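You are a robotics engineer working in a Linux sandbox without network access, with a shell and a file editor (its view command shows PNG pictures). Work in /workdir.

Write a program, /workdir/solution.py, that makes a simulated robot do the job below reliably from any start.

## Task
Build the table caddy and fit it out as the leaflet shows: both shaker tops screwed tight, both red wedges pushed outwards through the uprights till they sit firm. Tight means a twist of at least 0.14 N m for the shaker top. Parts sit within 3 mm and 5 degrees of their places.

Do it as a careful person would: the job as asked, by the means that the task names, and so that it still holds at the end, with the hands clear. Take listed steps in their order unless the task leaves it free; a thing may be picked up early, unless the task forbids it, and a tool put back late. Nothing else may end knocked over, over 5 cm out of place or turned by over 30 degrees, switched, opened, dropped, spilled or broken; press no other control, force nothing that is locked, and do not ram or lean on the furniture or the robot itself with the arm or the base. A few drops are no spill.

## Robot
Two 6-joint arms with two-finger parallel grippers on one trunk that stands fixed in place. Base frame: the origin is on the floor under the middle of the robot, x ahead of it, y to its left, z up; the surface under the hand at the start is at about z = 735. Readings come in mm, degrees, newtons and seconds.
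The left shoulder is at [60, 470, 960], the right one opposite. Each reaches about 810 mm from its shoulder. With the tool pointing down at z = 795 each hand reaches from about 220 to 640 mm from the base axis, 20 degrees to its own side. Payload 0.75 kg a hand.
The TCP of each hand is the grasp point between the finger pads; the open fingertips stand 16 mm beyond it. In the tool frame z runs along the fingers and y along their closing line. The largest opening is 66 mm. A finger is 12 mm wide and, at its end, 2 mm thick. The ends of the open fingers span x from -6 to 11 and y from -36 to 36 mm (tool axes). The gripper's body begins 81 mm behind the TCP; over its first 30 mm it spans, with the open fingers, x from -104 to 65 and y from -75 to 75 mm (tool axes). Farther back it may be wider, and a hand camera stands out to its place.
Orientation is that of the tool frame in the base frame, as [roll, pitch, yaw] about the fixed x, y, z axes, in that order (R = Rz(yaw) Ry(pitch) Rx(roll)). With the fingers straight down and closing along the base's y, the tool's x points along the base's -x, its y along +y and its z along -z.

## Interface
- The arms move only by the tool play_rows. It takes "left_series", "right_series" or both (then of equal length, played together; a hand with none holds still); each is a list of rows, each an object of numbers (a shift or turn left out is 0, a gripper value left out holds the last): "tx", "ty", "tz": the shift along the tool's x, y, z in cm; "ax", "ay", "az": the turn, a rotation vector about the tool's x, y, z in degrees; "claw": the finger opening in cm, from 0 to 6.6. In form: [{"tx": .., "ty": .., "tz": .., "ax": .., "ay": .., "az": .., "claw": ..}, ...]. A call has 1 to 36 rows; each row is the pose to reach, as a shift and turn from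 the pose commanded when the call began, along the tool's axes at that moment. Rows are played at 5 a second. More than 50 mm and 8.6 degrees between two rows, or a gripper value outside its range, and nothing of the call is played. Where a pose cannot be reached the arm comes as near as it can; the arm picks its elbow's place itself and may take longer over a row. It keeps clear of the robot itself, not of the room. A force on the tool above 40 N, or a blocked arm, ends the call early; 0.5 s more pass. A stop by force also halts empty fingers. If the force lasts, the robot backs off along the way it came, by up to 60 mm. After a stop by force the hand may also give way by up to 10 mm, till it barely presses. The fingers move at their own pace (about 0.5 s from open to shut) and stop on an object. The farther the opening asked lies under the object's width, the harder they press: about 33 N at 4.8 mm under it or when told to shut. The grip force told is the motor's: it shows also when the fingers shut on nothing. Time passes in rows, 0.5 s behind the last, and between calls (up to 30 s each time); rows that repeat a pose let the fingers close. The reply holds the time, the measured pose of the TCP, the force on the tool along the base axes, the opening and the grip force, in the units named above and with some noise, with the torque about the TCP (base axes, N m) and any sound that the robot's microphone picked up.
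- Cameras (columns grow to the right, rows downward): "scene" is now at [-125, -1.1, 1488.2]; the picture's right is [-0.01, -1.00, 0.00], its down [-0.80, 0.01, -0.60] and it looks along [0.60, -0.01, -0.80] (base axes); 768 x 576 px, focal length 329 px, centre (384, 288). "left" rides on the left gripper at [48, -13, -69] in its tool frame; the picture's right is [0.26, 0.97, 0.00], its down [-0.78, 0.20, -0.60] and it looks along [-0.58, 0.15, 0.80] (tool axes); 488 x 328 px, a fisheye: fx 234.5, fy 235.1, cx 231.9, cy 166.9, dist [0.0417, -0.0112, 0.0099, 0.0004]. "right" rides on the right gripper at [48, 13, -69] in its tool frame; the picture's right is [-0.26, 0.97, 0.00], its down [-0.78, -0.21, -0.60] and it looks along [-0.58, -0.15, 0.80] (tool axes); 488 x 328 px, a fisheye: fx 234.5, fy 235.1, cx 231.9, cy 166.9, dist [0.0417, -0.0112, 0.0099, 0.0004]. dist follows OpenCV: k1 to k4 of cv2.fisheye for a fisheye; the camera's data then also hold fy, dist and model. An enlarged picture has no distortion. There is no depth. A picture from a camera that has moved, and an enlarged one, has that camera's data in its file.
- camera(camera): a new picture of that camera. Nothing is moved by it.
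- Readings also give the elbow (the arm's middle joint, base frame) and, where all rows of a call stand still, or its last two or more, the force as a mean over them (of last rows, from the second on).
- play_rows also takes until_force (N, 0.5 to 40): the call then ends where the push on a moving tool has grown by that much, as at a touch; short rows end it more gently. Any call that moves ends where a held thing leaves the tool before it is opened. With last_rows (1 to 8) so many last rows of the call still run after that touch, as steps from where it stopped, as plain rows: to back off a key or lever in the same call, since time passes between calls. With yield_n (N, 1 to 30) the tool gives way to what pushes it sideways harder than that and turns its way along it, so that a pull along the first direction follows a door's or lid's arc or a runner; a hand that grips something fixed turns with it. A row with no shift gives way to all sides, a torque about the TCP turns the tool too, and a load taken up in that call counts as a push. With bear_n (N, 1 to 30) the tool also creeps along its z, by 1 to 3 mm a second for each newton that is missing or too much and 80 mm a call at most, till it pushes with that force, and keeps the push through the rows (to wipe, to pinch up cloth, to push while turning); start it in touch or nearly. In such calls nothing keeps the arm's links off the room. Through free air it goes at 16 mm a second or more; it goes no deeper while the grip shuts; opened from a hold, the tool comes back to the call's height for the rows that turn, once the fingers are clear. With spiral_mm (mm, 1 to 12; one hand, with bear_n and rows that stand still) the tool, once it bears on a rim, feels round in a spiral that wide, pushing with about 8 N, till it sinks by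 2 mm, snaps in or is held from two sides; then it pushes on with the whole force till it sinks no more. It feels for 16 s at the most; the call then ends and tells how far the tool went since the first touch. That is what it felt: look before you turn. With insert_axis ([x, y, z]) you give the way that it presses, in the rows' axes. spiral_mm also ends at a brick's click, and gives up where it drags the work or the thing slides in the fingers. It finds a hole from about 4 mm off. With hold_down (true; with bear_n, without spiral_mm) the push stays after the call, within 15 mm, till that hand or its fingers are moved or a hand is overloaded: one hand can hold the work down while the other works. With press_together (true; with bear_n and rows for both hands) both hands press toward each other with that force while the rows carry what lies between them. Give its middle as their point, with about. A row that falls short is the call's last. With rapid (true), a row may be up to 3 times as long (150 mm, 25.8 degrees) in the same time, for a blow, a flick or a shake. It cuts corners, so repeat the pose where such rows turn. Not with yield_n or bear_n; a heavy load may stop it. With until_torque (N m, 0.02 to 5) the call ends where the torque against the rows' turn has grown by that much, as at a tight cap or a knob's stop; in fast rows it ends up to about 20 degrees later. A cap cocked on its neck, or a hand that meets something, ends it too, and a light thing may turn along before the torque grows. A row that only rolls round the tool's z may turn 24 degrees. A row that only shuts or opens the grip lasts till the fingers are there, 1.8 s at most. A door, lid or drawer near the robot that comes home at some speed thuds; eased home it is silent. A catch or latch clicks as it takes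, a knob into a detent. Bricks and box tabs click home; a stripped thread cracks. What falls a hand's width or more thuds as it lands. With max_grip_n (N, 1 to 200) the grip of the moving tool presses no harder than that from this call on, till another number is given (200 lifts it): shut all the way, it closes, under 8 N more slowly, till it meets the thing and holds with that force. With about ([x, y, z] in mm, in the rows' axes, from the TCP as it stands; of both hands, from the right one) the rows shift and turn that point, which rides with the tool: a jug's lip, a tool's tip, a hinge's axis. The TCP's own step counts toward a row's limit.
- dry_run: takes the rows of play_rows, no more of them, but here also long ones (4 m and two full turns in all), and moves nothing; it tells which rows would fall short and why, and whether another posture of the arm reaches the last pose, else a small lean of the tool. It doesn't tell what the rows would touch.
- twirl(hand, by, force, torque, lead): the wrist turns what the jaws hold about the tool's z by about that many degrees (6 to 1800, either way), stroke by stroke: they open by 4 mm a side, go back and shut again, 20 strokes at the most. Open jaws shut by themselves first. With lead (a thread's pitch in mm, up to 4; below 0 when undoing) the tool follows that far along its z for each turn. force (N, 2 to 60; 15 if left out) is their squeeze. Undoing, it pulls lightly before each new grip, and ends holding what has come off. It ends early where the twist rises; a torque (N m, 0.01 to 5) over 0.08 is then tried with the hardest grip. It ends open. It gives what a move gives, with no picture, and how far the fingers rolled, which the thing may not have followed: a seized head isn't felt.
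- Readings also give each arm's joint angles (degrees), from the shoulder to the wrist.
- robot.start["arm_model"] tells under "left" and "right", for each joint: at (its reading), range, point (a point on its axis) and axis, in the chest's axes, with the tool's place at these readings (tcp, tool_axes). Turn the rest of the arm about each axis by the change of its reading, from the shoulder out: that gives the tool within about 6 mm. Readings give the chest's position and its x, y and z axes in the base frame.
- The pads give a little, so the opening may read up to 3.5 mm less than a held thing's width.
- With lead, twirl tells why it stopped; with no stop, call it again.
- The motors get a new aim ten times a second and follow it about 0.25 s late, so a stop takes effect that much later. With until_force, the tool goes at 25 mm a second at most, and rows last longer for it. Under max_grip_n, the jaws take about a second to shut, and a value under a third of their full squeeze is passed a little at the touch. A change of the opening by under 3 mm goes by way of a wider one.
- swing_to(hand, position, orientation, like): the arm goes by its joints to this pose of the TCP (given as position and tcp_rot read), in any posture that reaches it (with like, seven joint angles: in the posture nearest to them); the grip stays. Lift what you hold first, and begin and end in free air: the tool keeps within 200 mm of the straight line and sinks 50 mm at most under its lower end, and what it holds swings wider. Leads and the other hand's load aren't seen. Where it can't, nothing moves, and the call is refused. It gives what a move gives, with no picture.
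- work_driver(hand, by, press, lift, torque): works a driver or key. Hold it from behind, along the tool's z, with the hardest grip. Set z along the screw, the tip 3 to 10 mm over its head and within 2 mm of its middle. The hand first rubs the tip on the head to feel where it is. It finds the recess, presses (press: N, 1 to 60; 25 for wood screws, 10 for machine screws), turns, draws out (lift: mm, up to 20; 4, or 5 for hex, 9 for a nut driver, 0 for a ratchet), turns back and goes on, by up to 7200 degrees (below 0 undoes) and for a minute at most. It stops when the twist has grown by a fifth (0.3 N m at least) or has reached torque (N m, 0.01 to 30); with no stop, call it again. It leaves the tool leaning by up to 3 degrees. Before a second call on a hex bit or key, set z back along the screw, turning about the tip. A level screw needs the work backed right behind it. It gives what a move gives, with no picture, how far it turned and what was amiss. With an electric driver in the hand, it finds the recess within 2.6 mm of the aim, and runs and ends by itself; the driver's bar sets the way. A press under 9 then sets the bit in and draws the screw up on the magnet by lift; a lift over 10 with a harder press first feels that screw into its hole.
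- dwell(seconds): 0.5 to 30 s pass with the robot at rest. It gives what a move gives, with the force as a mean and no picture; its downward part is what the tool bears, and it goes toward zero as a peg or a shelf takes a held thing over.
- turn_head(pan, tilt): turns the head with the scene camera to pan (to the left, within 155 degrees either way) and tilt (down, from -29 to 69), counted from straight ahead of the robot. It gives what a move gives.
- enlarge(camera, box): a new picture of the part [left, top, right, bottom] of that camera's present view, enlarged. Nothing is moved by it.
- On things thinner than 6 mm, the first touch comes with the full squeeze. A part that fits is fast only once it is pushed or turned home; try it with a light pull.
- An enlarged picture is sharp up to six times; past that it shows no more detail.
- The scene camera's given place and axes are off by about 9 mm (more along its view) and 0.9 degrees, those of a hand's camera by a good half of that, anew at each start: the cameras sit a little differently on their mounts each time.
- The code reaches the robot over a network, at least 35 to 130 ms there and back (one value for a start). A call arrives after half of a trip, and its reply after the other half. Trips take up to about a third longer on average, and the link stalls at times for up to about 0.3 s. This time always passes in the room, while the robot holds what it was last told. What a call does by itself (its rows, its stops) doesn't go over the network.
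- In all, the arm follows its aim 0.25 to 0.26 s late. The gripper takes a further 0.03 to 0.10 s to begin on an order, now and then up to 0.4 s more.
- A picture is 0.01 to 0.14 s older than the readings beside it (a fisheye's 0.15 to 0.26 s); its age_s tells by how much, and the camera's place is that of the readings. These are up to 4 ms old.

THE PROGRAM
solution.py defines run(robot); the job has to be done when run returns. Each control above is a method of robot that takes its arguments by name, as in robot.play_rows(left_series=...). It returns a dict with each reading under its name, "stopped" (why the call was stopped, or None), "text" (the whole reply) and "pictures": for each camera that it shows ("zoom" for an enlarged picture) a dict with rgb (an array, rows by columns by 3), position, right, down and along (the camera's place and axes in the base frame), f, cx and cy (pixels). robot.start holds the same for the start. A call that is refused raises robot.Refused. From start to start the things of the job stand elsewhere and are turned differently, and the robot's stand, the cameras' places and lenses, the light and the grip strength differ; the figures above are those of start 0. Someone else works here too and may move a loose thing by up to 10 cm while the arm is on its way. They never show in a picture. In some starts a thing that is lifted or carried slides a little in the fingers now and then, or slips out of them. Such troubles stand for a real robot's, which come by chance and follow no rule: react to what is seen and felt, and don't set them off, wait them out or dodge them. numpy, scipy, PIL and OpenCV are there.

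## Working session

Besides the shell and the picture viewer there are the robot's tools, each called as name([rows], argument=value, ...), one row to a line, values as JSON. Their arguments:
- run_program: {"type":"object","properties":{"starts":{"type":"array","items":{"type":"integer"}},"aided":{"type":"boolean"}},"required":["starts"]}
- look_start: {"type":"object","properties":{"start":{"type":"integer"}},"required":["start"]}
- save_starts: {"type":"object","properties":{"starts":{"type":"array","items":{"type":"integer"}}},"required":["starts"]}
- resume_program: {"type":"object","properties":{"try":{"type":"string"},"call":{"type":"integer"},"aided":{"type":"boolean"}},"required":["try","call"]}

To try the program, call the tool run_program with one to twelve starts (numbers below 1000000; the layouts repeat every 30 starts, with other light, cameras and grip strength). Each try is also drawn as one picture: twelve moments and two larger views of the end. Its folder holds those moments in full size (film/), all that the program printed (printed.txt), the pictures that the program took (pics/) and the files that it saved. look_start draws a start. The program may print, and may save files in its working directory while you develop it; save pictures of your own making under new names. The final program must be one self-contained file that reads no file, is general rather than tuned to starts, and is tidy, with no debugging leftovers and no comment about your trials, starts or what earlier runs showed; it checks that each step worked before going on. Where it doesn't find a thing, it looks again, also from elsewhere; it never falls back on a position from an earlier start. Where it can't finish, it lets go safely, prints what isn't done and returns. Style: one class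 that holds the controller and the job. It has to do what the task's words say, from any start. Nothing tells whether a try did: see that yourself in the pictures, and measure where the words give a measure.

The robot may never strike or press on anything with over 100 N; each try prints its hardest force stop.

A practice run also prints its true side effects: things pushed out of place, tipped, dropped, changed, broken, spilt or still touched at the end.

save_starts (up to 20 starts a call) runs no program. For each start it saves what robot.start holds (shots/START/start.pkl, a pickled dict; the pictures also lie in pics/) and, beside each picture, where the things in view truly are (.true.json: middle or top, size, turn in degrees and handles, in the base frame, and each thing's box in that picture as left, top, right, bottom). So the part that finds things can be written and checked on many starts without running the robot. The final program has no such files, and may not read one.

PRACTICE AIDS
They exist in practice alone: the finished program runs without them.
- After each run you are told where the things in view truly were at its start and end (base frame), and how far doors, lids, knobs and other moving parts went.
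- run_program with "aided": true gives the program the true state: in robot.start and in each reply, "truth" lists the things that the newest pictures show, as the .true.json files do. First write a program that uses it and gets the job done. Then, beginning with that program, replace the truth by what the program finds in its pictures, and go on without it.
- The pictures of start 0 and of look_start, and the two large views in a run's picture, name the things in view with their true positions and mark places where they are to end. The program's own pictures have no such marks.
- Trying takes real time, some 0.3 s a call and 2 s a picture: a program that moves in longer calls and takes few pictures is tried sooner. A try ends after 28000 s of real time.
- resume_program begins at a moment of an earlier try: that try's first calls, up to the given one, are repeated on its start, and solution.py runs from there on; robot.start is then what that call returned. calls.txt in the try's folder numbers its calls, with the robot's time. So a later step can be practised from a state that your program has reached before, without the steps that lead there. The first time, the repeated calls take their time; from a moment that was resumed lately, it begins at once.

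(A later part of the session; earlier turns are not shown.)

```bash
cd /workdir && cat src/c_vision.py src/f_find.py
```

```text
# ---------------------------------------------------------------- pictures

BINS = 8


def camera_pose(picture):
    u, _, v = np.linalg.svd(np.c_[picture["right"], picture["down"], picture["along"]])
    return pose(u @ v, picture["position"])


def make_view(picture):
    """A picture prepared for the search for edges."""
    lab = cv2.cvtColor(picture["rgb"].astype(np.float32) / 255, cv2.COLOR_RGB2Lab)
    lab = cv2.GaussianBlur(lab, (0, 0), 0.8) * np.float32([1, 1.3, 1.3])
    logs = np.log(cv2.GaussianBlur(picture["rgb"].astype(np.float32), (0, 0), 0.8) + 6)
    return Record(rgb=picture["rgb"], lab=lab, tint=logs[..., :2] - logs[..., 1:], distances=None,
                  size=np.array(lab.shape[1::-1]),
                  focal=np.array([picture["f"], picture.get("fy", picture["f"])]),
                  centre=np.array([picture["cx"], picture["cy"]]) - 0.5,
                  bend=picture.get("dist") if picture.get("model") == "fisheye" else None)


def project(view, points):
    """Pixels of points given in the camera's axes."""
    if view.bend is None:
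        return view.centre + view.focal * points[..., :2] / np.maximum(points[..., 2:], 1.0)
    radius = norm(points[..., :2])[..., None] + 1e-9
    angle = np.arctan2(radius, points[..., 2:])
    angle = angle * (1 + sum(k * angle ** (2 * i + 2) for i, k in enumerate(view.bend)))
    return view.centre + view.focal * points[..., :2] * angle / radius


def in_picture(view, pixels, border=3):
    return np.all((pixels > border) & (pixels < view.size - 1 - border), axis=-1)


def edge_distances(view):
    """For each edge direction, the distance from every pixel to such an edge."""
    if view.distances is None:
        gx = cv2.Sobel(view.lab, cv2.CV_32F, 1, 0, scale=0.125)
        gy = cv2.Sobel(view.lab, cv2.CV_32F, 0, 1, scale=0.125)
        xx, yy, xy = (gx * gx).sum(2), (gy * gy).sum(2), (gx * gy).sum(2)
        angle, strength = 0.5 * np.arctan2(2 * xy, xx - yy), np.sqrt(xx + yy)
        low = max(0.9, 3.0 * float(np.median(strength[::4, ::4])))
        edges = cv2.Canny((100 * strength * np.cos(angle)).astype(np.int16),
                          (100 * strength * np.sin(angle)).astype(np.int16),
                          100 * low, 180 * low, L2gradient=True) > 0
        turns = angle[edges] / np.pi * BINS
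        view.distances = np.empty((BINS,) + edges.shape, np.float32)
        for k in range(BINS):
            free = np.ones(edges.shape, np.uint8)
            free[edges] = np.abs((turns - k + BINS / 2) % BINS - BINS / 2) > 0.95
            view.distances[k] = np.minimum(cv2.distanceTransform(free, cv2.DIST_L2, 3), 300)
    return view.distances


def edge_nearness(view, pixels, normals, scale):
    """Near 1 where an edge with that normal lies within about scale pixels."""
    bins = np.rint(np.arctan2(normals[..., 1], normals[..., 0]) / np.pi * BINS).astype(int) % BINS
    at = np.clip(np.rint(pixels), 0, view.size - 1).astype(int)
    distance = edge_distances(view)[bins, at[..., 1], at[..., 0]]
    return np.where(in_picture(view, pixels, 0), 1 / (1 + (distance / scale) ** 2), 0.3)


def edges_across(view, pixels, normals, reach):
    """Offsets and strengths (0 to 1) of the edges met along each normal."""
    steps = np.arange(-reach - 2, reach + 3, dtype=np.float32)
    along = normals[:, ::-1] * [1, -1]
    profile = 0
    for side in (-1.5, 0, 1.5):
        grid = (pixels + side * along)[:, None] + steps[:, None] * normals[:, None]
        profile = profile + cv2.remap(view.lab, grid.astype(np.float32), None, cv2.INTER_LINEAR,
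                                      borderMode=cv2.BORDER_REPLICATE) / 3
    slope = norm(profile[:, 2:] - profile[:, :-2]) / 2
    before, here, after = slope[:, :-2], slope[:, 1:-1], slope[:, 2:]
    peak = (here >= before) & (here > after)
    fine = np.where(peak, 0.5 * (after - before) / np.maximum(2 * here - before - after, 1e-6), 0)
    clear = np.maximum(here - 0.6, 0) ** 2
    return steps[2:-2] + fine, peak * clear / (clear + 1.0)


def solid_length(shape, points, eye):
    """How much of the shape lies on the way from each point to the eye."""
    total = np.zeros(len(points))
    rays = eye - points
    nearest = np.clip(((shape.centre - points) * rays).sum(1) / (rays * rays).sum(1), 0, 1)
    near = np.flatnonzero(norm(points + nearest[:, None] * rays - shape.centre) < shape.radius)
    for sign, planes in shape.pieces if len(near) else ():
        slope = rays[near] @ planes[:, :3].T
        slope[np.abs(slope) < 1e-9] = 1e-9
        crossing = -(points[near] @ planes[:, :3].T + planes[:, 3]) / slope
        first = np.maximum(np.where(slope < 0, crossing, 0).max(1), 0)
        last = np.minimum(np.where(slope > 0, crossing, 1).min(1), 1)
        total[near] += sign * np.maximum(last - first, 0)
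    return total * norm(rays)


def in_sight(points, eye, blockers):
    """Which points are hidden from the eye by none of the (shape, pose) pairs."""
    free = np.ones(len(points), bool)
    for shape, place in blockers:
        free[free] = solid_length(shape, local(place, points[free]), local(place, eye)) < 0.4
    return free


def outline(shape, eye):
    """Points, directions and weights of the edges that an eye in the shape's frame sees."""
    rows = [shape.edges]
    for radius, low, high in shape.barrels:
        spread = np.arccos(min(radius / max(norm(eye[:2]), 1e-6), 1))
        heights = np.arange(low + 1, high - 0.5, 2.0)
        for angle in np.arctan2(eye[1], eye[0]) + np.array([spread, -spread]):
            side = np.tile([radius * np.cos(angle), radius * np.sin(angle), 0, 0, 0, 1, 1], (len(heights), 1))
            side[:, 2] = heights
            rows.append(side)
    rows = np.vstack(rows)
    rows = rows[solid_length(shape, rows[:, :3], eye) < 0.4]
    return rows[:, :3], rows[:, 3:6], rows[:, 6]


# ---------------------------------------------------------------- fitting

def spread(mm, degrees):
    """The doubt of a pose: its columns are twists of one standard deviation."""
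    deviations = np.r_[np.broadcast_to(mm, 3), np.radians(np.broadcast_to(degrees, 3))]
    return np.diag(deviations)[:, deviations > 0]


def frame(start, doubt=np.zeros((6, 0)), pivot=None, carrier=None):
    """A pose to be fitted. It also follows whatever its carrier is found to do."""
    return Record(start=start, pose=start, doubt=doubt, carrier=carrier,
                  pivot=start[:3, 3] if pivot is None else pivot)


def sighting(view, camera, shape, body, blockers=()):
    """A shape in a picture; camera and body are frames, blockers (shape, frame) pairs."""
    return Record(view=view, camera=camera, shape=shape, body=body, blockers=blockers,
                  count=0, match=0.0)


def motion_at(item, point):
    """How the unknowns move a frame, as twists about the given point."""
    motion = item.motion.copy()
    motion[:3] -= skew(point - item.pivot) @ motion[3:]
    return motion


def link_frames(sightings):
    """Numbers the unknowns of all frames; returns the frames, carriers first, and the count."""
    frames = []

    def add(item):
        if item is not None and not any(item is known for known in frames):
            add(item.carrier)
            frames.append(item)

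    for seen in sightings:
        for item in [seen.camera, seen.body] + [body for _, body in seen.blockers]:
            add(item)
    total, first = sum(item.doubt.shape[1] for item in frames), 0
    for item in frames:
        item.columns = slice(first, first + item.doubt.shape[1])
        first = item.columns.stop
        item.motion = np.zeros((6, total)) if item.carrier is None else motion_at(item.carrier, item.pivot)
        item.motion[:, item.columns] = item.doubt
    return frames, total


def set_frames(frames, unknowns):
    for item in frames:
        item.pose = item.start
        if item.doubt.shape[1]:
            item.pose = twisted(item.start, item.doubt @ unknowns[item.columns], item.pivot)
        if item.carrier is not None:
            item.pose = item.carrier.pose @ inverse(item.carrier.start) @ item.pose


def choose_edges(seen):
    eye = seen.camera.pose[:3, 3]
    points, directions, weights = outline(seen.shape, local(seen.body.pose, eye))
    world = apply(seen.body.pose, points)
    ahead = local(seen.camera.pose, world)
    slant = norm(np.cross(directions @ seen.body.pose[:3, :3].T, unit(world - eye)))
    keep = (ahead[:, 2] > 8) & in_picture(seen.view, project(seen.view, ahead)) & (slant > 0.2)
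    keep[keep] = in_sight(world[keep], eye, [(shape, body.pose) for shape, body in seen.blockers
                                             if body is not seen.body])
    seen.points, seen.directions, seen.weights = points[keep], directions[keep], (weights * slant)[keep]


def linearise(seen):
    """Pixels and normals of a sighting's edges, and how the unknowns move the pixels."""
    camera, body = seen.camera.pose, seen.body.pose
    world = apply(body, seen.points)
    ahead = local(camera, world)
    pixels = project(seen.view, ahead)
    slope = np.stack([(project(seen.view, ahead + 0.01 * row) - pixels) * 100 for row in camera[:3, :3]], 2)
    along = unit(np.einsum("nij,nj->ni", slope, seen.directions @ body[:3, :3].T))
    motion = motion_at(seen.body, body[:3, 3]) - motion_at(seen.camera, body[:3, 3])
    by_twist = np.concatenate([slope, np.cross((world - body[:3, 3])[:, None], slope)], 2)
    return pixels, along[:, ::-1] * [1, -1], by_twist @ motion


def search(sightings, frames, unknowns, columns):
    """Finds some of the unknowns roughly, by drawing samples ever closer round the best ones."""
    random = np.random.default_rng(0)
    unknowns = unknowns.copy()
    root = 1.3 * np.eye(len(unknowns[columns]))
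    stride = max(1, sum(len(seen.points) for seen in sightings) // 260)
    for stage in range(14):
        set_frames(frames, unknowns)
        steps = random.standard_normal(((250 if stage == 0 else 80) * len(root), len(root))) @ root.T
        steps[0] = 0
        score, weight, widest = 0, 1e-9, 0
        for seen in sightings:
            every = max(1, min(stride, len(seen.points) // 40))
            pixels, normals, slope = (a[::every] for a in linearise(seen))
            moves = (steps @ slope[..., columns].reshape(-1, len(root)).T).reshape(len(steps), -1, 2)
            width = np.sqrt((moves[:50] ** 2).mean())
            weights = seen.weights[::every]
            score = score + edge_nearness(seen.view, pixels + moves, normals, max(1.5, 0.25 * width)) @ weights
            weight, widest = weight + weights.sum(), max(widest, width)
        score = score / weight - 0.003 * ((unknowns[columns] + steps) ** 2).sum(1)
        best = steps[np.argsort(-score)[:5 * len(root)]]
        share = np.exp(-3 * np.arange(len(best)) / len(best))
        offsets = (best - best[0]) * np.sqrt(share / share.sum())[:, None]
        root = np.linalg.cholesky(0.45 * offsets.T @ offsets + 0.08 * root @ root.T)
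        unknowns[columns] += best[0]
        if widest < 1.5:
            break
    return unknowns


def search_frames(sightings, frames, unknowns):
    """Searches for one frame after the other, the most doubtful first."""
    slopes = [linearise(seen)[2] for seen in sightings]
    widths = np.array([[np.sqrt((slope[..., item.columns] ** 2).sum(2).mean()) for slope in slopes]
                       for item in frames])
    for k in np.argsort(-widths.max(1)):
        if widths[k].max() > 1.5:
            touched = [seen for seen, width in zip(sightings, widths[k]) if width > 0.01]
            unknowns = search(touched, frames, unknowns, frames[k].columns)
    return unknowns


def refine(sightings, frames, unknowns, blurs):
    """Draws the edges onto those in the pictures; returns the unknowns and their precision."""
    precision = np.eye(len(unknowns))
    for blur in blurs:
        set_frames(frames, unknowns)
        precision, pull = np.eye(len(unknowns)), -unknowns
        for seen in sightings:
            pixels, normals, slope = linearise(seen)
            offsets, strengths = edges_across(seen.view, pixels, normals, int(3 * blur + 1))
            belief = strengths * np.exp(-0.5 * (offsets / blur) ** 2)
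            found = belief.sum(1)
            seen.misses = (belief * offsets).sum(1) / (found + 1e-9)
            seen.found = found / (found + 0.1)
            trust = seen.weights * seen.found
            trust = trust / (0.3 + trust.sum() / 150)
            rows = np.einsum("ni,nij->nj", normals, slope)
            precision = precision + (rows.T * trust) @ rows
            pull = pull + rows.T @ (trust * seen.misses)
            seen.count = float(seen.weights.sum())
            seen.match = float(seen.weights ** 2 @ (found > 0.12) / (seen.weights ** 2).sum())
        unknowns = unknowns + np.linalg.solve(precision, pull)
    set_frames(frames, unknowns)
    return unknowns, precision


def fit(sightings, wide=True):
    """Fits all frames of the sightings. Returns the share of edges found and the covariance."""
    frames, total = link_frames(sightings)
    unknowns = np.zeros(total)

    def usable():
        set_frames(frames, unknowns)
        for seen in sightings:
            choose_edges(seen)
            seen.count = seen.match = 0.0
        return [seen for seen in sightings if len(seen.points) > 5]

    shown = usable()
    if wide and shown:
        unknowns = search_frames(shown, frames, unknowns)
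        shown = usable()
    unknowns, _ = refine(shown, frames, unknowns, (2.5, 2.0, 1.6, 1.3))
    shown = usable()
    unknowns, precision = refine(shown, frames, unknowns, (1.1, 0.9, 0.7, 0.7))
    count = sum(seen.count for seen in shown)
    return Record(count=count, match=sum(seen.match * seen.count for seen in shown) / (count + 1e-9),
                  covariance=np.linalg.inv(precision), surprise=float(norm(unknowns)))


# ---------------------------------------------------------------- finding parts

def silhouettes(view, camera, bodies):
    """Which pixels the (shape, pose) pairs cover."""
    mask = np.zeros(view.size[::-1], np.uint8)
    for shape, place in bodies:
        for hull in shape.hulls:
            ahead = local(camera, apply(place, hull))
            if (ahead[:, 2] > 8).sum() > 2:
                pixels = np.clip(project(view, ahead[ahead[:, 2] > 8]), -9000, 9000)
                cv2.fillConvexPoly(mask, cv2.convexHull(np.rint(pixels).astype(np.int32)), 1)
    return mask > 0


def likeness(view, kind):
    """For each pixel, from 0 to 1, how well it has the colour of that kind of part."""
    return 1 / (1 + (((view.tint - kind.colour[0]) / kind.colour[1]) ** 2).sum(2) ** 2)


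def colour_share(view, camera, kind, place, blockers):
    """How well the part's visible pixels have its colour."""
    shown = silhouettes(view, camera, [(kind.shape, place)]) & ~silhouettes(view, camera, blockers)
    return likeness(view, kind)[shown].sum() / (shown.sum() + 1)


def planar(states):
    """Poses from rows of x, y, z and the turn about z."""
    states = np.asarray(states, float)
    poses = np.zeros(states.shape[:-1] + (4, 4)) + np.eye(4)
    poses[..., 0, 0] = poses[..., 1, 1] = np.cos(states[..., 3])
    poses[..., 1, 0] = np.sin(states[..., 3])
    poses[..., 0, 1] = -poses[..., 1, 0]
    poses[..., :3, 3] = states[..., :3]
    return poses


def on_level(view, camera, pixels, z):
    """The points at that height which the pixels of an undistorted picture show."""
    rays = np.c_[(pixels - view.centre) / view.focal, np.ones(len(pixels))] @ camera[:3, :3].T
    return camera[:3, 3] + rays * ((z - camera[2, 3]) / np.minimum(rays[:, 2:], -1e-3))


def outlines_round(shape, rest, across, above, random, sides=16):
    """A sample of the visible edges (points, and points further along) from each side."""
    samples = []
    for angle in np.arange(sides) * 2 * np.pi / sides:
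        points, directions, weights = outline(shape, local(rest, [across * np.cos(angle), across * np.sin(angle), above]))
        chosen = random.choice(len(points), 120, p=weights ** 3 / (weights ** 3).sum())
        samples.append(apply(rest, np.vstack([points[chosen], points[chosen] + directions[chosen]])))
    return np.array(samples)


def propose(view, camera, kind, rest, known, level, allowed):
    """(score, pose) pairs at which a part lying so explains a patch of its colour and its edges."""
    random, radius = np.random.default_rng(0), kind.shape.radius
    like, middle, eye = likeness(view, kind), apply(rest, kind.shape.centre), camera[:3, 3]
    patches = cv2.erode(((like > 0.55) & ~known).astype(np.uint8), np.ones((3, 3)))
    seeds = on_level(view, camera, np.argwhere(patches)[:, ::-1], level + middle[2])
    seeds = seeds[allowed(seeds)]
    seeds = seeds[np.unique(np.rint(seeds[:, :2] * 5 / radius) @ [1, 1e4], return_index=True)[1]]
    if not len(seeds):
        return []
    body = apply(rest, random.choice(kind.beads[:, :3], 60)) - middle
    half = np.abs(body).max(0)
    body = middle + np.vstack([body * (1 - np.minimum(2 / half, 0.5)), body * (1.08 + 5 / half)])
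    inside, outside = np.where(known, 0.5, like), np.where(known, 0.6, like)
    sight = np.median(eye - seeds, axis=0)
    edges = outlines_round(kind.shape, rest, norm(sight[:2]), sight[2], random)

    def scores(states, blur=None):
        poses = inverse(camera) @ planar(states)
        pixels = project(view, carried(poses, body))
        shown = in_picture(view, pixels, 0)
        u, v = np.moveaxis(np.clip(np.rint(pixels), 0, view.size - 1).astype(int), -1, 0)
        score = (np.where(shown, inside[v, u], 0.4)[:, :60].mean(1)
                 - 0.6 * np.where(shown, outside[v, u], 0.6)[:, 60:].mean(1))
        if blur:
            bearing = np.arctan2(eye[1] - states[:, 1], eye[0] - states[:, 0]) - states[:, 3]
            seen = edges[np.rint(bearing / (2 * np.pi) * len(edges)).astype(int) % len(edges)]
            pixels, further = np.split(project(view, seen @ poses[:, :3, :3].swapaxes(1, 2) + poses[:, None, :3, 3]), 2, 1)
            scale = max(1.5, blur * view.focal[0] / norm(sight))
            score = 0.6 * score + edge_nearness(view, pixels, (further - pixels)[..., ::-1] * [1, -1], scale).mean(1)
        return score

    states = np.c_[random.choice(seeds[:, :2], 2500), np.full(2500, level), random.uniform(-np.pi, np.pi, 2500)]
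    score = scores(states)
    states = states[np.argsort(-score)[:min(500, 1 + (score > 0.15).sum())]]
    score = scores(states, 0.08 * radius)
    for stage, size in enumerate(0.22 * 0.68 ** np.arange(9)):
        states = states[np.argsort(-score)[:50 - 4 * stage]]
        steps = random.standard_normal((len(states), 14, 4)) * size * [radius, radius, 0, 1.5]
        steps[:, 0] = 0
        tried = states[:, None] + steps
        score = scores(tried.reshape(-1, 4), 0.35 * size * radius).reshape(len(states), -1)
        states, score = tried[np.arange(len(states)), score.argmax(1)], score.max(1)
    found = []
    for k in np.argsort(-score):
        place = planar(states[k]) @ rest
        if score[k] > 0.45 and not any(alike(kind, place, other, 0.3 * radius, 15) for _, other in found):
            found.append((score[k], place))
    return found


def nearest_turn(kind, place, like):
    """Of the poses in which the part looks the same, the one turned most like the given one."""
    twins = place @ kind.turns
    return twins[np.einsum("nij,ij->n", twins[:, :3, :3], like[:3, :3]).argmax()]


def misfit(kind, first, second):
    """Distance of the centres and angle in degrees between two poses of a part."""
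    distance = norm(apply(first, kind.shape.centre) - apply(second, kind.shape.centre))
    if kind.symmetry > 4:
        return distance, lean(inverse(first) @ second)
    return distance, gap(nearest_turn(kind, first, second), second)[1]


def alike(kind, first, second, mm, degrees):
    distance, angle = misfit(kind, first, second)
    return distance < mm and angle < degrees
```

```bash
cd /workdir && cat src/d_arm.py src/g_control.py
```

```text
# ---------------------------------------------------------------- arms

SIDE = {"left": 1, "right": -1}
DOWN = pose(np.diag([-1.0, 1, -1]))
ELBOW_OFFSET, UPPER_ARM, FOREARM, HAND_LENGTH = 59.55, 300.0, 300.0, 199.8
JOINT_RANGE = np.radians([[-150, 150], [-95, 68], [27, 170], [-171, 171], [9, 122], [-172, 172]])
JOINT_AXES = (2, 1, 1, 2, 1, 2)
JOINT_STEPS = ((0, 0, 0), (0, 0, 0), (ELBOW_OFFSET, 0, UPPER_ARM), (0, 0, FOREARM), (0, 0, 0), (0, 0, 0))
FINGERTIP = np.array([3.0, 0, 10])
FULL_OPENING = 66.0


def shoulder(hand):
    return np.array([60.0, 470.0 * SIDE[hand], 960.0])


def links(hand, joints):
    """The poses of the six links and of the tool, for any number of postures."""
    joints = np.asarray(joints)
    poses = [shift(shoulder(hand))]
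    for k, (axis, step) in enumerate(zip(JOINT_AXES, JOINT_STEPS)):
        a, b = (axis + 1) % 3, (axis + 2) % 3
        link = np.zeros(joints.shape[:-1] + (4, 4)) + shift(step)
        link[..., a, a] = link[..., b, b] = np.cos(joints[..., k])
        link[..., b, a] = np.sin(joints[..., k])
        link[..., a, b] = -link[..., b, a]
        poses.append(poses[-1] @ link)
    return poses[1:] + [poses[-1] @ shift(0, 0, HAND_LENGTH)]


def forward(hand, joints):
    """The tool's pose, and the twist of the tool for a turn of each joint."""
    *chain, tool = links(hand, joints)
    axes = np.array([link[:3, axis] for link, axis in zip(chain, JOINT_AXES)])
    return tool, np.c_[np.cross(axes, tool[:3, 3] - np.array(chain)[:, :3, 3]), axes].T


def backward(hand, tools):
    """The joints, elbow up, for any number of tool poses; out of reach the elbow is straight."""
    x, y, z = np.moveaxis(tools[..., :3, 3] - HAND_LENGTH * tools[..., :3, 2] - shoulder(hand), -1, 0)
    upper, kink = np.hypot(ELBOW_OFFSET, UPPER_ARM), np.arctan2(ELBOW_OFFSET, UPPER_ARM)
    bend = np.arccos(np.clip((x * x + y * y + z * z - upper ** 2 - FOREARM ** 2) / (2 * upper * FOREARM), -1, 1))
    lift = np.arctan2(np.hypot(x, y), z) - np.arctan2(FOREARM * np.sin(bend), upper + FOREARM * np.cos(bend))
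    joints = np.stack([np.arctan2(y, x), lift - kink, bend + kink, 0 * x, 0 * x, 0 * x], -1)
    rest = np.swapaxes(links(hand, joints)[2][..., :3, :3], -1, -2) @ tools[..., :3, :3]
    joints[..., 3] = np.arctan2(rest[..., 1, 2], rest[..., 0, 2])
    joints[..., 4] = np.arccos(np.clip(rest[..., 2, 2], -1, 1))
    joints[..., 5] = np.arctan2(rest[..., 2, 1], -rest[..., 2, 0])
    return joints


def leeway(joints):
    """Degrees left to the nearest joint limit."""
    return np.degrees(np.minimum(joints - JOINT_RANGE[:, 0], JOINT_RANGE[:, 1] - joints).min(-1))


def droop(hand, joints, force=(0, 0, 0)):
    """How far the joints must be aimed beyond a posture to bear the arm's weight and push with that force."""
    *chain, tool = links(hand, joints)
    points = np.array(chain)[:, :3, 3]
    axes = np.array([link[:3, axis] for link, axis in zip(chain, JOINT_AXES)])
    torques = (np.cross(apply(tool, FINGERTIP) - points, force) * axes).sum(1) / 1000
    for centre, mass, count in ((0.2 * points[1] + 0.8 * points[2], 0.8, 2), (points[2:4].mean(0), 0.75, 3),
                                (apply(tool, [-12, 0, -110]), 0.8, 6)):
        torques[:count] += (np.cross(centre - points, 0.00981 * mass * Z) * axes).sum(1)[:count]
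    return np.radians([0.15, 0.135, 0.15, 0.8, 0.8, 0.8]) * torques


# Unknowns of an arm's calibration, as standard deviations: joint zeros, the foot, the flange.
CALIBRATION_SPREAD = np.r_[np.radians([1.0, 0.6, 0.9, 2.8, 2.2, 2.2]), 14, 14, 5, np.radians([0.3, 0.3, 1.0]),
                           1.2, 1.2, 1.2, np.radians([0.25, 0.25, 0.25])]
MODEL_NOISE = spread(0.5, 0.1) ** 2


def calibrated_frames(hand, unknowns):
    values = unknowns * CALIBRATION_SPREAD
    return values[:6], twisted(np.eye(4), values[6:12], shoulder(hand)), twisted(np.eye(4), values[12:])


def calibrated(hand, unknowns, joints):
    """The tool's true pose at these readings, and how the unknowns move it."""
    zeros, foot, flange = calibrated_frames(hand, unknowns)
    tool, by_joints = forward(hand, joints + zeros)
    tool = foot @ tool @ flange
    by_foot = np.eye(6)
    by_foot[:3, 3:] = -skew(tool[:3, 3] - shoulder(hand))
    return tool, np.c_[by_joints, by_foot, np.kron(np.eye(2), tool[:3, :3])] * CALIBRATION_SPREAD


def solve_calibration(hand, unknowns, fixes):
    """Best unknowns and their covariance, given (joints, tool pose, precision) triples."""
    covariance = np.eye(len(unknowns))
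    for stage in range(4):
        precision, pull = np.eye(len(unknowns)), -unknowns
        for joints, seen, weight in fixes:
            tool, slope = calibrated(hand, unknowns, joints)
            miss = twist_between(tool, seen)
            weight = weight / (1 + min(stage, 1) * miss @ weight @ miss / 12)
            precision, pull = precision + slope.T @ weight @ slope, pull + slope.T @ weight @ miss
        covariance = np.linalg.inv(precision)
        unknowns = unknowns + covariance @ pull
    return unknowns, covariance


# ---------------------------------------------------------------- collisions

def bead_line(start, end, radius, count):
    return np.c_[np.linspace(start, end, count), np.full(count, radius)]


def finger_beads():
    """Spheres (x, y, z, radius) that cover the finger on the tool's +y side."""
    rows = []
    for z in (14, 10, 5, -1, -8, -17, -28, -41, -55, -68):
        radius = np.clip(0.6 + 0.185 * (15.4 - z), 1.8, 12.5)
        low = np.interp(z, [-50, 15], [-25, -1.6]) + 0.8 * radius
        high = np.interp(z, [-48, -35, 15], [33, 18, 9]) - 0.8 * radius
        y = 0.105 * (16 - max(z, -55)) + radius - 0.5
        rows.append(bead_line((low, y, z), (high, y, z), radius, 3))
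    return np.vstack(rows)


FINGERS = {side: finger_shape(side) for side in (-1, 1)}
FINGER_BEADS = finger_beads()
HAND = {hand: block_shape([(-26, 28), (-77, 77), (-102, -68)], [(-26, 24), (-33, 33), (-220, -100)],
                          [(-113, -24), (-23, 23), (-144, -93)], [(26, 67), (-1 * side, -29 * side), (-92, -72)])
        for hand, side in SIDE.items()}
HAND_BEADS = {hand: np.vstack([*[bead_line((x, -65, -88), (x, 65, -88), 18, 8) for x in (-13, 15)],
                               bead_line((0, 0, -122), (0, 0, -195), 42, 3),
                               *[bead_line((-95, y, -112), (-74, y, -124), 24, 2) for y in (-9, 9)],
                               [(-50, 0, -127, 24), (54, -14.5 * side, -77, 18), (36, -9 * side, -88, 12)]])
              for hand, side in SIDE.items()}
FOREARM_SHAPE = block_shape([(-26, 26), (-52, 52), (-110, 22)], [(-42, 42), (-46, 46), (-330, -110)])
FOREARM_BEADS = np.vstack([*[bead_line((0, y, -85), (0, y, -15), 36, 3) for y in (-26, 26)],
                           bead_line((0, 0, -290), (0, 0, -130), 52, 4)])
UPPER_ARM_SHAPE = block_shape([(-28, 75), (-55, 55), (0, 325)])
JAWS = block_shape([(-26, 34), (-60, 60), (-70, 16)])
TRUNK = block_shape([(-300, 178), (-640, 640), (0, 850)])


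def surface_points(shape, step=22.0):
    points = []
    for *box, rounding in shape.solids:
        half = np.array(box[3:])
        grid = np.array(list(itertools.product(*[np.linspace(-h, h, int(2 * h / step) + 2) for h in half])))
        grid = grid[np.isclose(np.abs(grid), half).any(1)]
        if rounding:
            grid[:, :2] *= np.minimum(rounding / (norm(grid[:, :2]) + 1e-9), 1)[:, None]
        points.append(grid + box[:3])
    return np.vstack(points)


def carried(poses, beads):
    """The beads as each of the poses places them."""
    centres = beads[:, :3] @ np.swapaxes(poses[:, :3, :3], 1, 2) + poses[:, None, :3, 3]
    return np.concatenate([centres, np.broadcast_to(beads[:, 3:], centres.shape[:2] + beads[0, 3:].shape)], 2)


def gripper_beads(hand, tools, width):
    """Beads of both fingers and of the gripper's body, for each tool pose and opening."""
    slide = np.reshape(width, (-1, 1, 1)) / 2 * tools[:, None, :, 1]
    fingers = [carried(tools, FINGER_BEADS * [1, side, 1, 1]) + side * slide for side in FINGERS]
    return np.concatenate(fingers, 1), carried(tools, HAND_BEADS[hand])


def solid_distance(solids, points):
    x, y, z = np.abs(points.T[:, None] - solids.T[:3, :, None]) - solids.T[3:6, :, None]
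    rounding = solids[:, 6:]

    def corner(a, b):
        return np.sqrt(np.maximum(a, 0) ** 2 + np.maximum(b, 0) ** 2) + np.minimum(np.maximum(a, b), 0)

    return corner(corner(x + rounding, y + rounding) - rounding, z).min(0)


def clearance(beads, obstacles, limit=40.0):
    """The distance of each bead from the (shape, pose) pairs, up to the limit."""
    flat = np.ascontiguousarray(beads.reshape(-1, 4).T)
    free = np.full(flat.shape[1], float(limit))
    reach = flat[3] + limit
    for shape, place in obstacles:
        along = place[:3, :3].T @ flat[:3]
        along -= (place[:3, 3] @ place[:3, :3] + shape.centre)[:, None]
        near = np.flatnonzero((np.abs(along) - shape.half[:, None]).max(0) < reach)
        if len(near):
            distances = solid_distance(shape.solids, along[:, near].T + shape.centre) - flat[3, near]
            free[near] = np.minimum(free[near], distances)
    return free.reshape(beads.shape[:-1])


def trunk_room(hand, joints):
    """How much nearer to its trunk the robot, going by its own readings, would let the arm come."""
    chain = links(hand, joints)
    beads = np.concatenate([carried(chain[-1], HAND_BEADS[hand]), carried(chain[3], FOREARM_BEADS)], 1)
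    return clearance(beads, [(TRUNK, np.eye(4))], 60).min(1) + 5


# ---------------------------------------------------------------- the job

FRICTION = np.radians([0.13, 0.7, 0.33, 0.11, 0.15, 0.12])
LEVERS = np.array([550, 550, 380, 200, 200, 60])
LIFT = 30
PARKING = {hand: shift(300, 700 * side, 1080) @ DOWN for hand, side in SIDE.items()}
FIXED = np.zeros((6, 0))
IN_HAND = spread([2.5, 0.7, 2.5], [1.5, 3.5, 1.5])
SLIDING = np.array([0.6, 0, 0.6, 0.3, 1, 0.3])
SEAT_PULL = np.array([0.2, 0.2, 0.6, 0.5, 0.5, 0.1])
LEVELS = (0, 16, 54)
FIXES, PATIENCE = 7, 6
SCREW_OPENING, STROKE = 51, 75
TIGHT_TWIST, FULL_TWIST = 0.24, 0.36  # N m as read, well over the 0.14 asked and the joints' friction
FIRM = 1.2  # N on a wedge's head


def new_arm(hand):
    """push holds by how much each joint must be aimed past its goal, going down and going up."""
    return Record(hand=hand, joints=None, width=FULL_OPENING, command=None, plan=None, load=None, grip=None,
                  push=np.array([-FRICTION, FRICTION]), way=np.zeros(6, int),
                  unknowns=np.zeros(18), covariance=np.eye(18), fixes=[], trim=np.eye(4), mount=None)


def new_thing(kind, place=None):
    """A part that is built in has a step and a seat on the base; fast tells that it is screwed or wedged."""
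    return Record(identity=object(), kind=kind, pose=place, step=None, seat=None, fast=False)


def loose_doubt(thing, mm):
    """The doubt of a part's pose; one that lies flat on the table can only slide and turn."""
    kind = thing.kind
    degrees = np.degrees(0.6 * mm / kind.shape.radius)
    spin = 0 if kind.symmetry > 4 and abs(thing.pose[2, 2]) > 0.9 else degrees
    if any(norm((thing.pose[2] - rest[2] - [0, 0, 0, TABLE]) * [50, 50, 50, 1]) < 2.5 for rest in kind.rests):
        return spread([mm, mm, 0.2], [0.1, 0.1, spin])
    return spread([mm, mm, mm / 2], [degrees / 2, degrees / 2, spin])


def centre_of(thing):
    return apply(thing.pose, thing.kind.shape.centre)


def stretch(points):
    """For each arm, how far these points lie beyond the easy reach of an upright tool."""
    return np.array([np.maximum(norm(points + 210 * Z - shoulder(hand)) - 560, 0) for hand in SIDE])


class Caddy:
    """The controller and the job. A step that goes wrong raises RuntimeError and is tried again."""

    def __init__(self, robot):
        self.robot, self.troubles = robot, (RuntimeError, robot.Refused)
        self.arms = {hand: new_arm(hand) for hand in SIDE}
        self.table, self.base = new_thing(BENCH, shift(560, 0, TABLE)), new_thing(BASE)
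        self.things, self.missing = [], [self.base] + [new_thing(step.kind) for step in STEPS]
        self.fixtures, self.reserved = [(TRUNK, np.eye(4))], []
        self.scene, self.lenses, self.grey = None, {}, {}
        self.surveyed = self.base_near = self.inspected = False
        self.tries = Counter()
        self.random = np.random.default_rng(0)
        self.note(robot.start)

    # ------------------------------------------------------------ moving

    def note(self, reply):
        """Takes over the readings; the finely read position sharpens the joint angles."""
        self.reply = reply
        for hand, arm in self.arms.items():
            side = SIDE[hand]
            joints = np.radians(np.delete(reply[f"{hand}_joint angles"], 2)) * [-side, 1, 1, -side, 1, -side]
            read = pose(Rotation.from_euler("xyz", reply[f"{hand}_tcp_rot"], degrees=True).as_matrix(),
                        reply[f"{hand}_position"])
            tool, slope = forward(hand, joints)
            weighted = slope.T * np.repeat([1e2, 1e6], 3)
            arm.joints = joints + np.linalg.solve(weighted @ slope + 1e6 * np.eye(6),
                                                  weighted @ twist_between(tool, read))
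            arm.width = reply[f"{hand}_gripper_width"]
            if arm.load is not None:
                arm.load.pose = self.tool(arm) @ arm.grip

    def tool(self, arm, joints=None):
        zeros, foot, flange = calibrated_frames(arm.hand, arm.unknowns)
        return foot @ links(arm.hand, (arm.joints if joints is None else joints) + zeros)[-1] @ flange @ arm.trim

    def solve(self, arm, tools):
        zeros, foot, flange = calibrated_frames(arm.hand, arm.unknowns)
        return backward(arm.hand, inverse(foot) @ tools @ inverse(flange @ arm.trim)) - zeros

    def swing(self, arm, joints):
        """Goes to a posture by an absolute command, from which later rows can be counted."""
        arm.command = forward(arm.hand, joints + droop(arm.hand, joints))[0]
        side = SIDE[arm.hand]
        self.note(self.robot.swing_to(
            hand=arm.hand, position=arm.command[:3, 3].tolist(),
            orientation=Rotation.from_matrix(arm.command[:3, :3]).as_euler("xyz", degrees=True).tolist(),
            like=np.insert(np.degrees(joints) * [-side, 1, 1, -side, 1, -side], 2, 0).tolist()))

    def take_command(self, arm):
        """After a call that ended early the commanded pose is unknown, so it is set anew."""
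        if arm.command is None:
            with suppress(self.robot.Refused):
                self.swing(arm, arm.joints)

    def play(self, arm, commands, opening=None):
        """Plays the commanded poses, one to a row."""
        for first in range(0, len(commands), 36):
            batch = np.array(commands[first:first + 36])
            rows = [dict(zip(("tx", "ty", "tz", "ax", "ay", "az"),
                             [*(step[:3, 3] / 10).tolist(), *np.degrees(rotation_vector(step)).tolist()]))
                    for step in inverse(arm.command) @ batch]
            if opening is not None:
                rows[0]["claw"] = float(np.clip(opening / 10, 0, 6.6))
            self.note(self.robot.play_rows(**{f"{arm.hand}_series": rows}))
            arm.command = batch[-1]
            if self.reply["stopped"] or "out of reach" in self.reply["text"]:
                arm.command = None
                raise RuntimeError(f"the {arm.hand} arm stopped: {self.reply['stopped'] or 'out of reach'}")

    def drive(self, arm, path, opening=None, free=True, forces=(0, 0, 0)):
        """Follows postures, aiming past each for weight and friction. Free moves teach how far."""
        self.take_command(arm)
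        start = last = arm.joints
        every, commands = np.arange(6), []
        for joints, force in zip(path, np.broadcast_to(forces, (len(path), 3))):
            moving = np.abs(joints - last) * LEVERS > 0.35
            arm.way, last = np.where(moving, joints > last, arm.way), np.where(moving, joints, last)
            commands.append(forward(arm.hand, joints + droop(arm.hand, joints, force) + arm.push[arm.way, every])[0])
        self.play(arm, commands + commands[-1:], opening)
        if free:
            miss = np.clip(path[-1] - arm.joints, -0.03, 0.03)
            far = np.abs(path[-1] - start) > 0.05
            arm.push[arm.way, every] += miss - 0.6 * np.clip(miss, -0.005, 0.005)
            band = np.clip((arm.push[1] - arm.push[0]) / 2, 0.7 * FRICTION, 1.4 * FRICTION)
            band = np.where(far, (band + FRICTION) / 2, band)
            arm.push[1 - arm.way, every] = arm.push[arm.way, every] + 2 * band * (1 - 2 * arm.way)

    def paced(self, arm, path, stride):
        """Picks rows from a dense path, easing in and out, at most about stride mm apart."""
        tools = self.tool(arm, path)
        steps = np.max([norm(np.diff(tools[:, :3, 3], axis=0)) / stride,
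                        norm(rotation_vector(np.linalg.inv(tools[:-1]) @ tools[1:])) / np.radians(6),
                        np.abs(np.diff(path, axis=0)).max(1) / np.radians(8)], axis=0)
        done = np.r_[0, np.cumsum(steps + 1e-9)]
        count = int(done[-1]) + 4 if done[-1] > 1 else 2
        speeds = np.minimum(np.minimum(np.arange(1, count + 1), np.arange(count, 0, -1)), 4)
        marks = np.cumsum(speeds) / speeds.sum() * done[-1]
        return np.array([np.interp(marks, done, column) for column in path.T]).T

    def line(self, arm, goal):
        start = self.tool(arm)
        twist = twist_between(start, goal)
        path = self.solve(arm, np.array([twisted(start, share * twist) for share in np.linspace(0, 1, 16)]))
        if leeway(path).min() < min(-6, leeway(arm.joints) - 1) or np.abs(np.diff(path, axis=0)).max() > 0.4:
            raise RuntimeError(f"a straight move is out of the {arm.hand} arm's reach")
        return path

    def glide(self, arm, goal, stride=14, opening=None, free=True):
        self.drive(arm, self.paced(arm, self.line(arm, goal), stride), opening, free)

    def settle(self, arm, goal, point=FINGERTIP, within=0.8, stride=14, opening=None):
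        """Glides to the goal and corrects until the given point of the tool is there."""
        self.glide(arm, goal, stride, opening)
        for _ in range(4):
            miss = apply(goal, point) - apply(self.tool(arm), point)
            if norm(miss * [1, 1, 0.6]) < within:
                break
            self.glide(arm, goal)

    def set_opening(self, arm, opening):
        self.take_command(arm)
        self.play(arm, [arm.command] * 3, opening)

    # ------------------------------------------------------------ keeping clear

    def arm_bodies(self, arm):
        zeros, foot, _ = calibrated_frames(arm.hand, arm.unknowns)
        chain, tool = links(arm.hand, arm.joints + zeros), self.tool(arm)
        return ([(FINGERS[side], tool @ shift(0, side * arm.width / 2, 0)) for side in FINGERS]
                + [(HAND[arm.hand], tool), (FOREARM_SHAPE, foot @ chain[3]), (UPPER_ARM_SHAPE, foot @ chain[1])])

    def bodies(self, *but):
        return self.fixtures + [(thing.kind.shape, thing.pose) for thing in self.things if thing not in but]

    def other(self, arm):
        return next(other for other in self.arms.values() if other is not arm)

    def obstacles(self, arm):
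        other = self.other(arm)
        return (self.bodies(arm.load) + [(BENCH.shape, self.table.pose), (JAWS, self.tool(other))]
                + self.arm_bodies(other)[2:])

    def arm_beads(self, arm, joints, width):
        """Beads of the fingers and of the rest of the arm, for each posture."""
        zeros, foot, _ = calibrated_frames(arm.hand, arm.unknowns)
        fingers, hand = gripper_beads(arm.hand, self.tool(arm, joints), width)
        forearm = carried(foot @ links(arm.hand, joints + zeros)[3], FOREARM_BEADS)
        return fingers, np.concatenate([hand, forearm], 1)

    def room(self, arm, joints, width, limit=50):
        """For each posture, how far the arm and its load stay from everything else."""
        beads = list(self.arm_beads(arm, joints, width))
        if arm.load is not None:
            beads.append(carried(self.tool(arm, joints) @ arm.grip, arm.load.kind.beads))
        room = clearance(np.concatenate(beads, 1), self.obstacles(arm), limit).min(1)
        return np.minimum(room, 3 * trunk_room(arm.hand, joints))

    def way_out(self, arm, joints, width, margin):
        """Small steps from a posture up and away from what is near."""
        steps = [joints]
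        while len(steps) < 16:
            twists = self.random.standard_normal((60, 6)) @ spread(7, 3) + [0, 0, 5, 0, 0, 0]
            tools = np.array([twisted(self.tool(arm, steps[-1]), twist) for twist in twists])
            joints = self.solve(arm, tools)
            room = self.room(arm, joints, width, margin + 14)
            best = np.argmax(room + 0.15 * twists[:, 2] + 0.3 * np.minimum(leeway(joints), 10) - 99 * (leeway(joints) < 0))
            steps.append(joints[best])
            if room[best] > margin + 12:
                break
        return steps[1:]

    def waypoints(self, arm, goal):
        """Postures above the direct way to the goal posture."""
        between = self.tool(arm, np.linspace(arm.joints, goal, 5))
        inward = unit((shoulder(arm.hand) - between[:, :3, 3]) * [1, 1, 0])
        return self.solve(arm, np.array([
            twisted(tool, np.r_[up * Z + back * way, slant * np.cross(Z, way)]) for tool, way in zip(between, inward)
            for up in (0, 45, 100, 160, 230) for back, slant in ((0, 0), (0, 0.3), (70, 0), (150, 0.2))]))

    def route(self, arm, goal, width, margin):
        """A short, dense path to the goal posture that keeps the margin, except near its ends."""
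        nodes = np.vstack([*[self.way_out(arm, end, width, margin) for end in (arm.joints, goal)], self.waypoints(arm, goal)])
        nodes = np.vstack([arm.joints, goal, nodes[leeway(nodes) > 0]])
        room, ends = self.room(arm, nodes[:2], width), self.tool(arm, nodes[:2])[:, :3, 3]

        def free(joints):
            from_ends = norm(self.tool(arm, joints)[:, None, :3, 3] - ends)
            return self.room(arm, joints, width, margin + 1) > np.minimum(margin, (room - 2 + 0.1 * from_ends).min(1))

        nodes = nodes[free(nodes)]
        places = self.tool(arm, nodes)[:, :3, 3]
        lengths = norm(places[:, None] - places) + 60 * np.abs(nodes[:, None] - nodes).max(2)
        queue, paths = [(0.0, 0.0, 0, 0)], {}
        while queue and 1 not in paths:
            _, cost, before, node = heapq.heappop(queue)
            leg = np.linspace(nodes[before], nodes[node], int(lengths[before, node] / 12) + 2)
            if node not in paths and free(leg[::4]).all() and free(leg).all():
                paths[node] = np.vstack([paths[before], leg]) if paths else leg
                for after, length in enumerate(lengths[node] + cost + 30):
                    heapq.heappush(queue, (length + 1.6 * lengths[after, 1], length, node, after))
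        return paths.get(1)

    def travel(self, arm, goal, opening=None, margin=24):
        arm.trim = np.eye(4)
        if leeway(self.solve(arm, goal)) < -5:
            raise RuntimeError(f"the {arm.hand} arm's goal is out of reach")
        for share in (1, 0.8, 0.6, 0.4, 0.3):
            path = self.route(arm, self.solve(arm, goal), max(arm.width, opening or 0), share * margin)
            if path is not None:
                self.drive(arm, self.paced(arm, path, 24 if arm.load is not None else 36), opening)
                return
        raise RuntimeError(f"the {arm.hand} arm finds no free way")

    def park(self, *arms):
        for arm in arms:
            if gap(self.tool(arm), PARKING[arm.hand])[0] > 60:
                self.travel(arm, PARKING[arm.hand])
```

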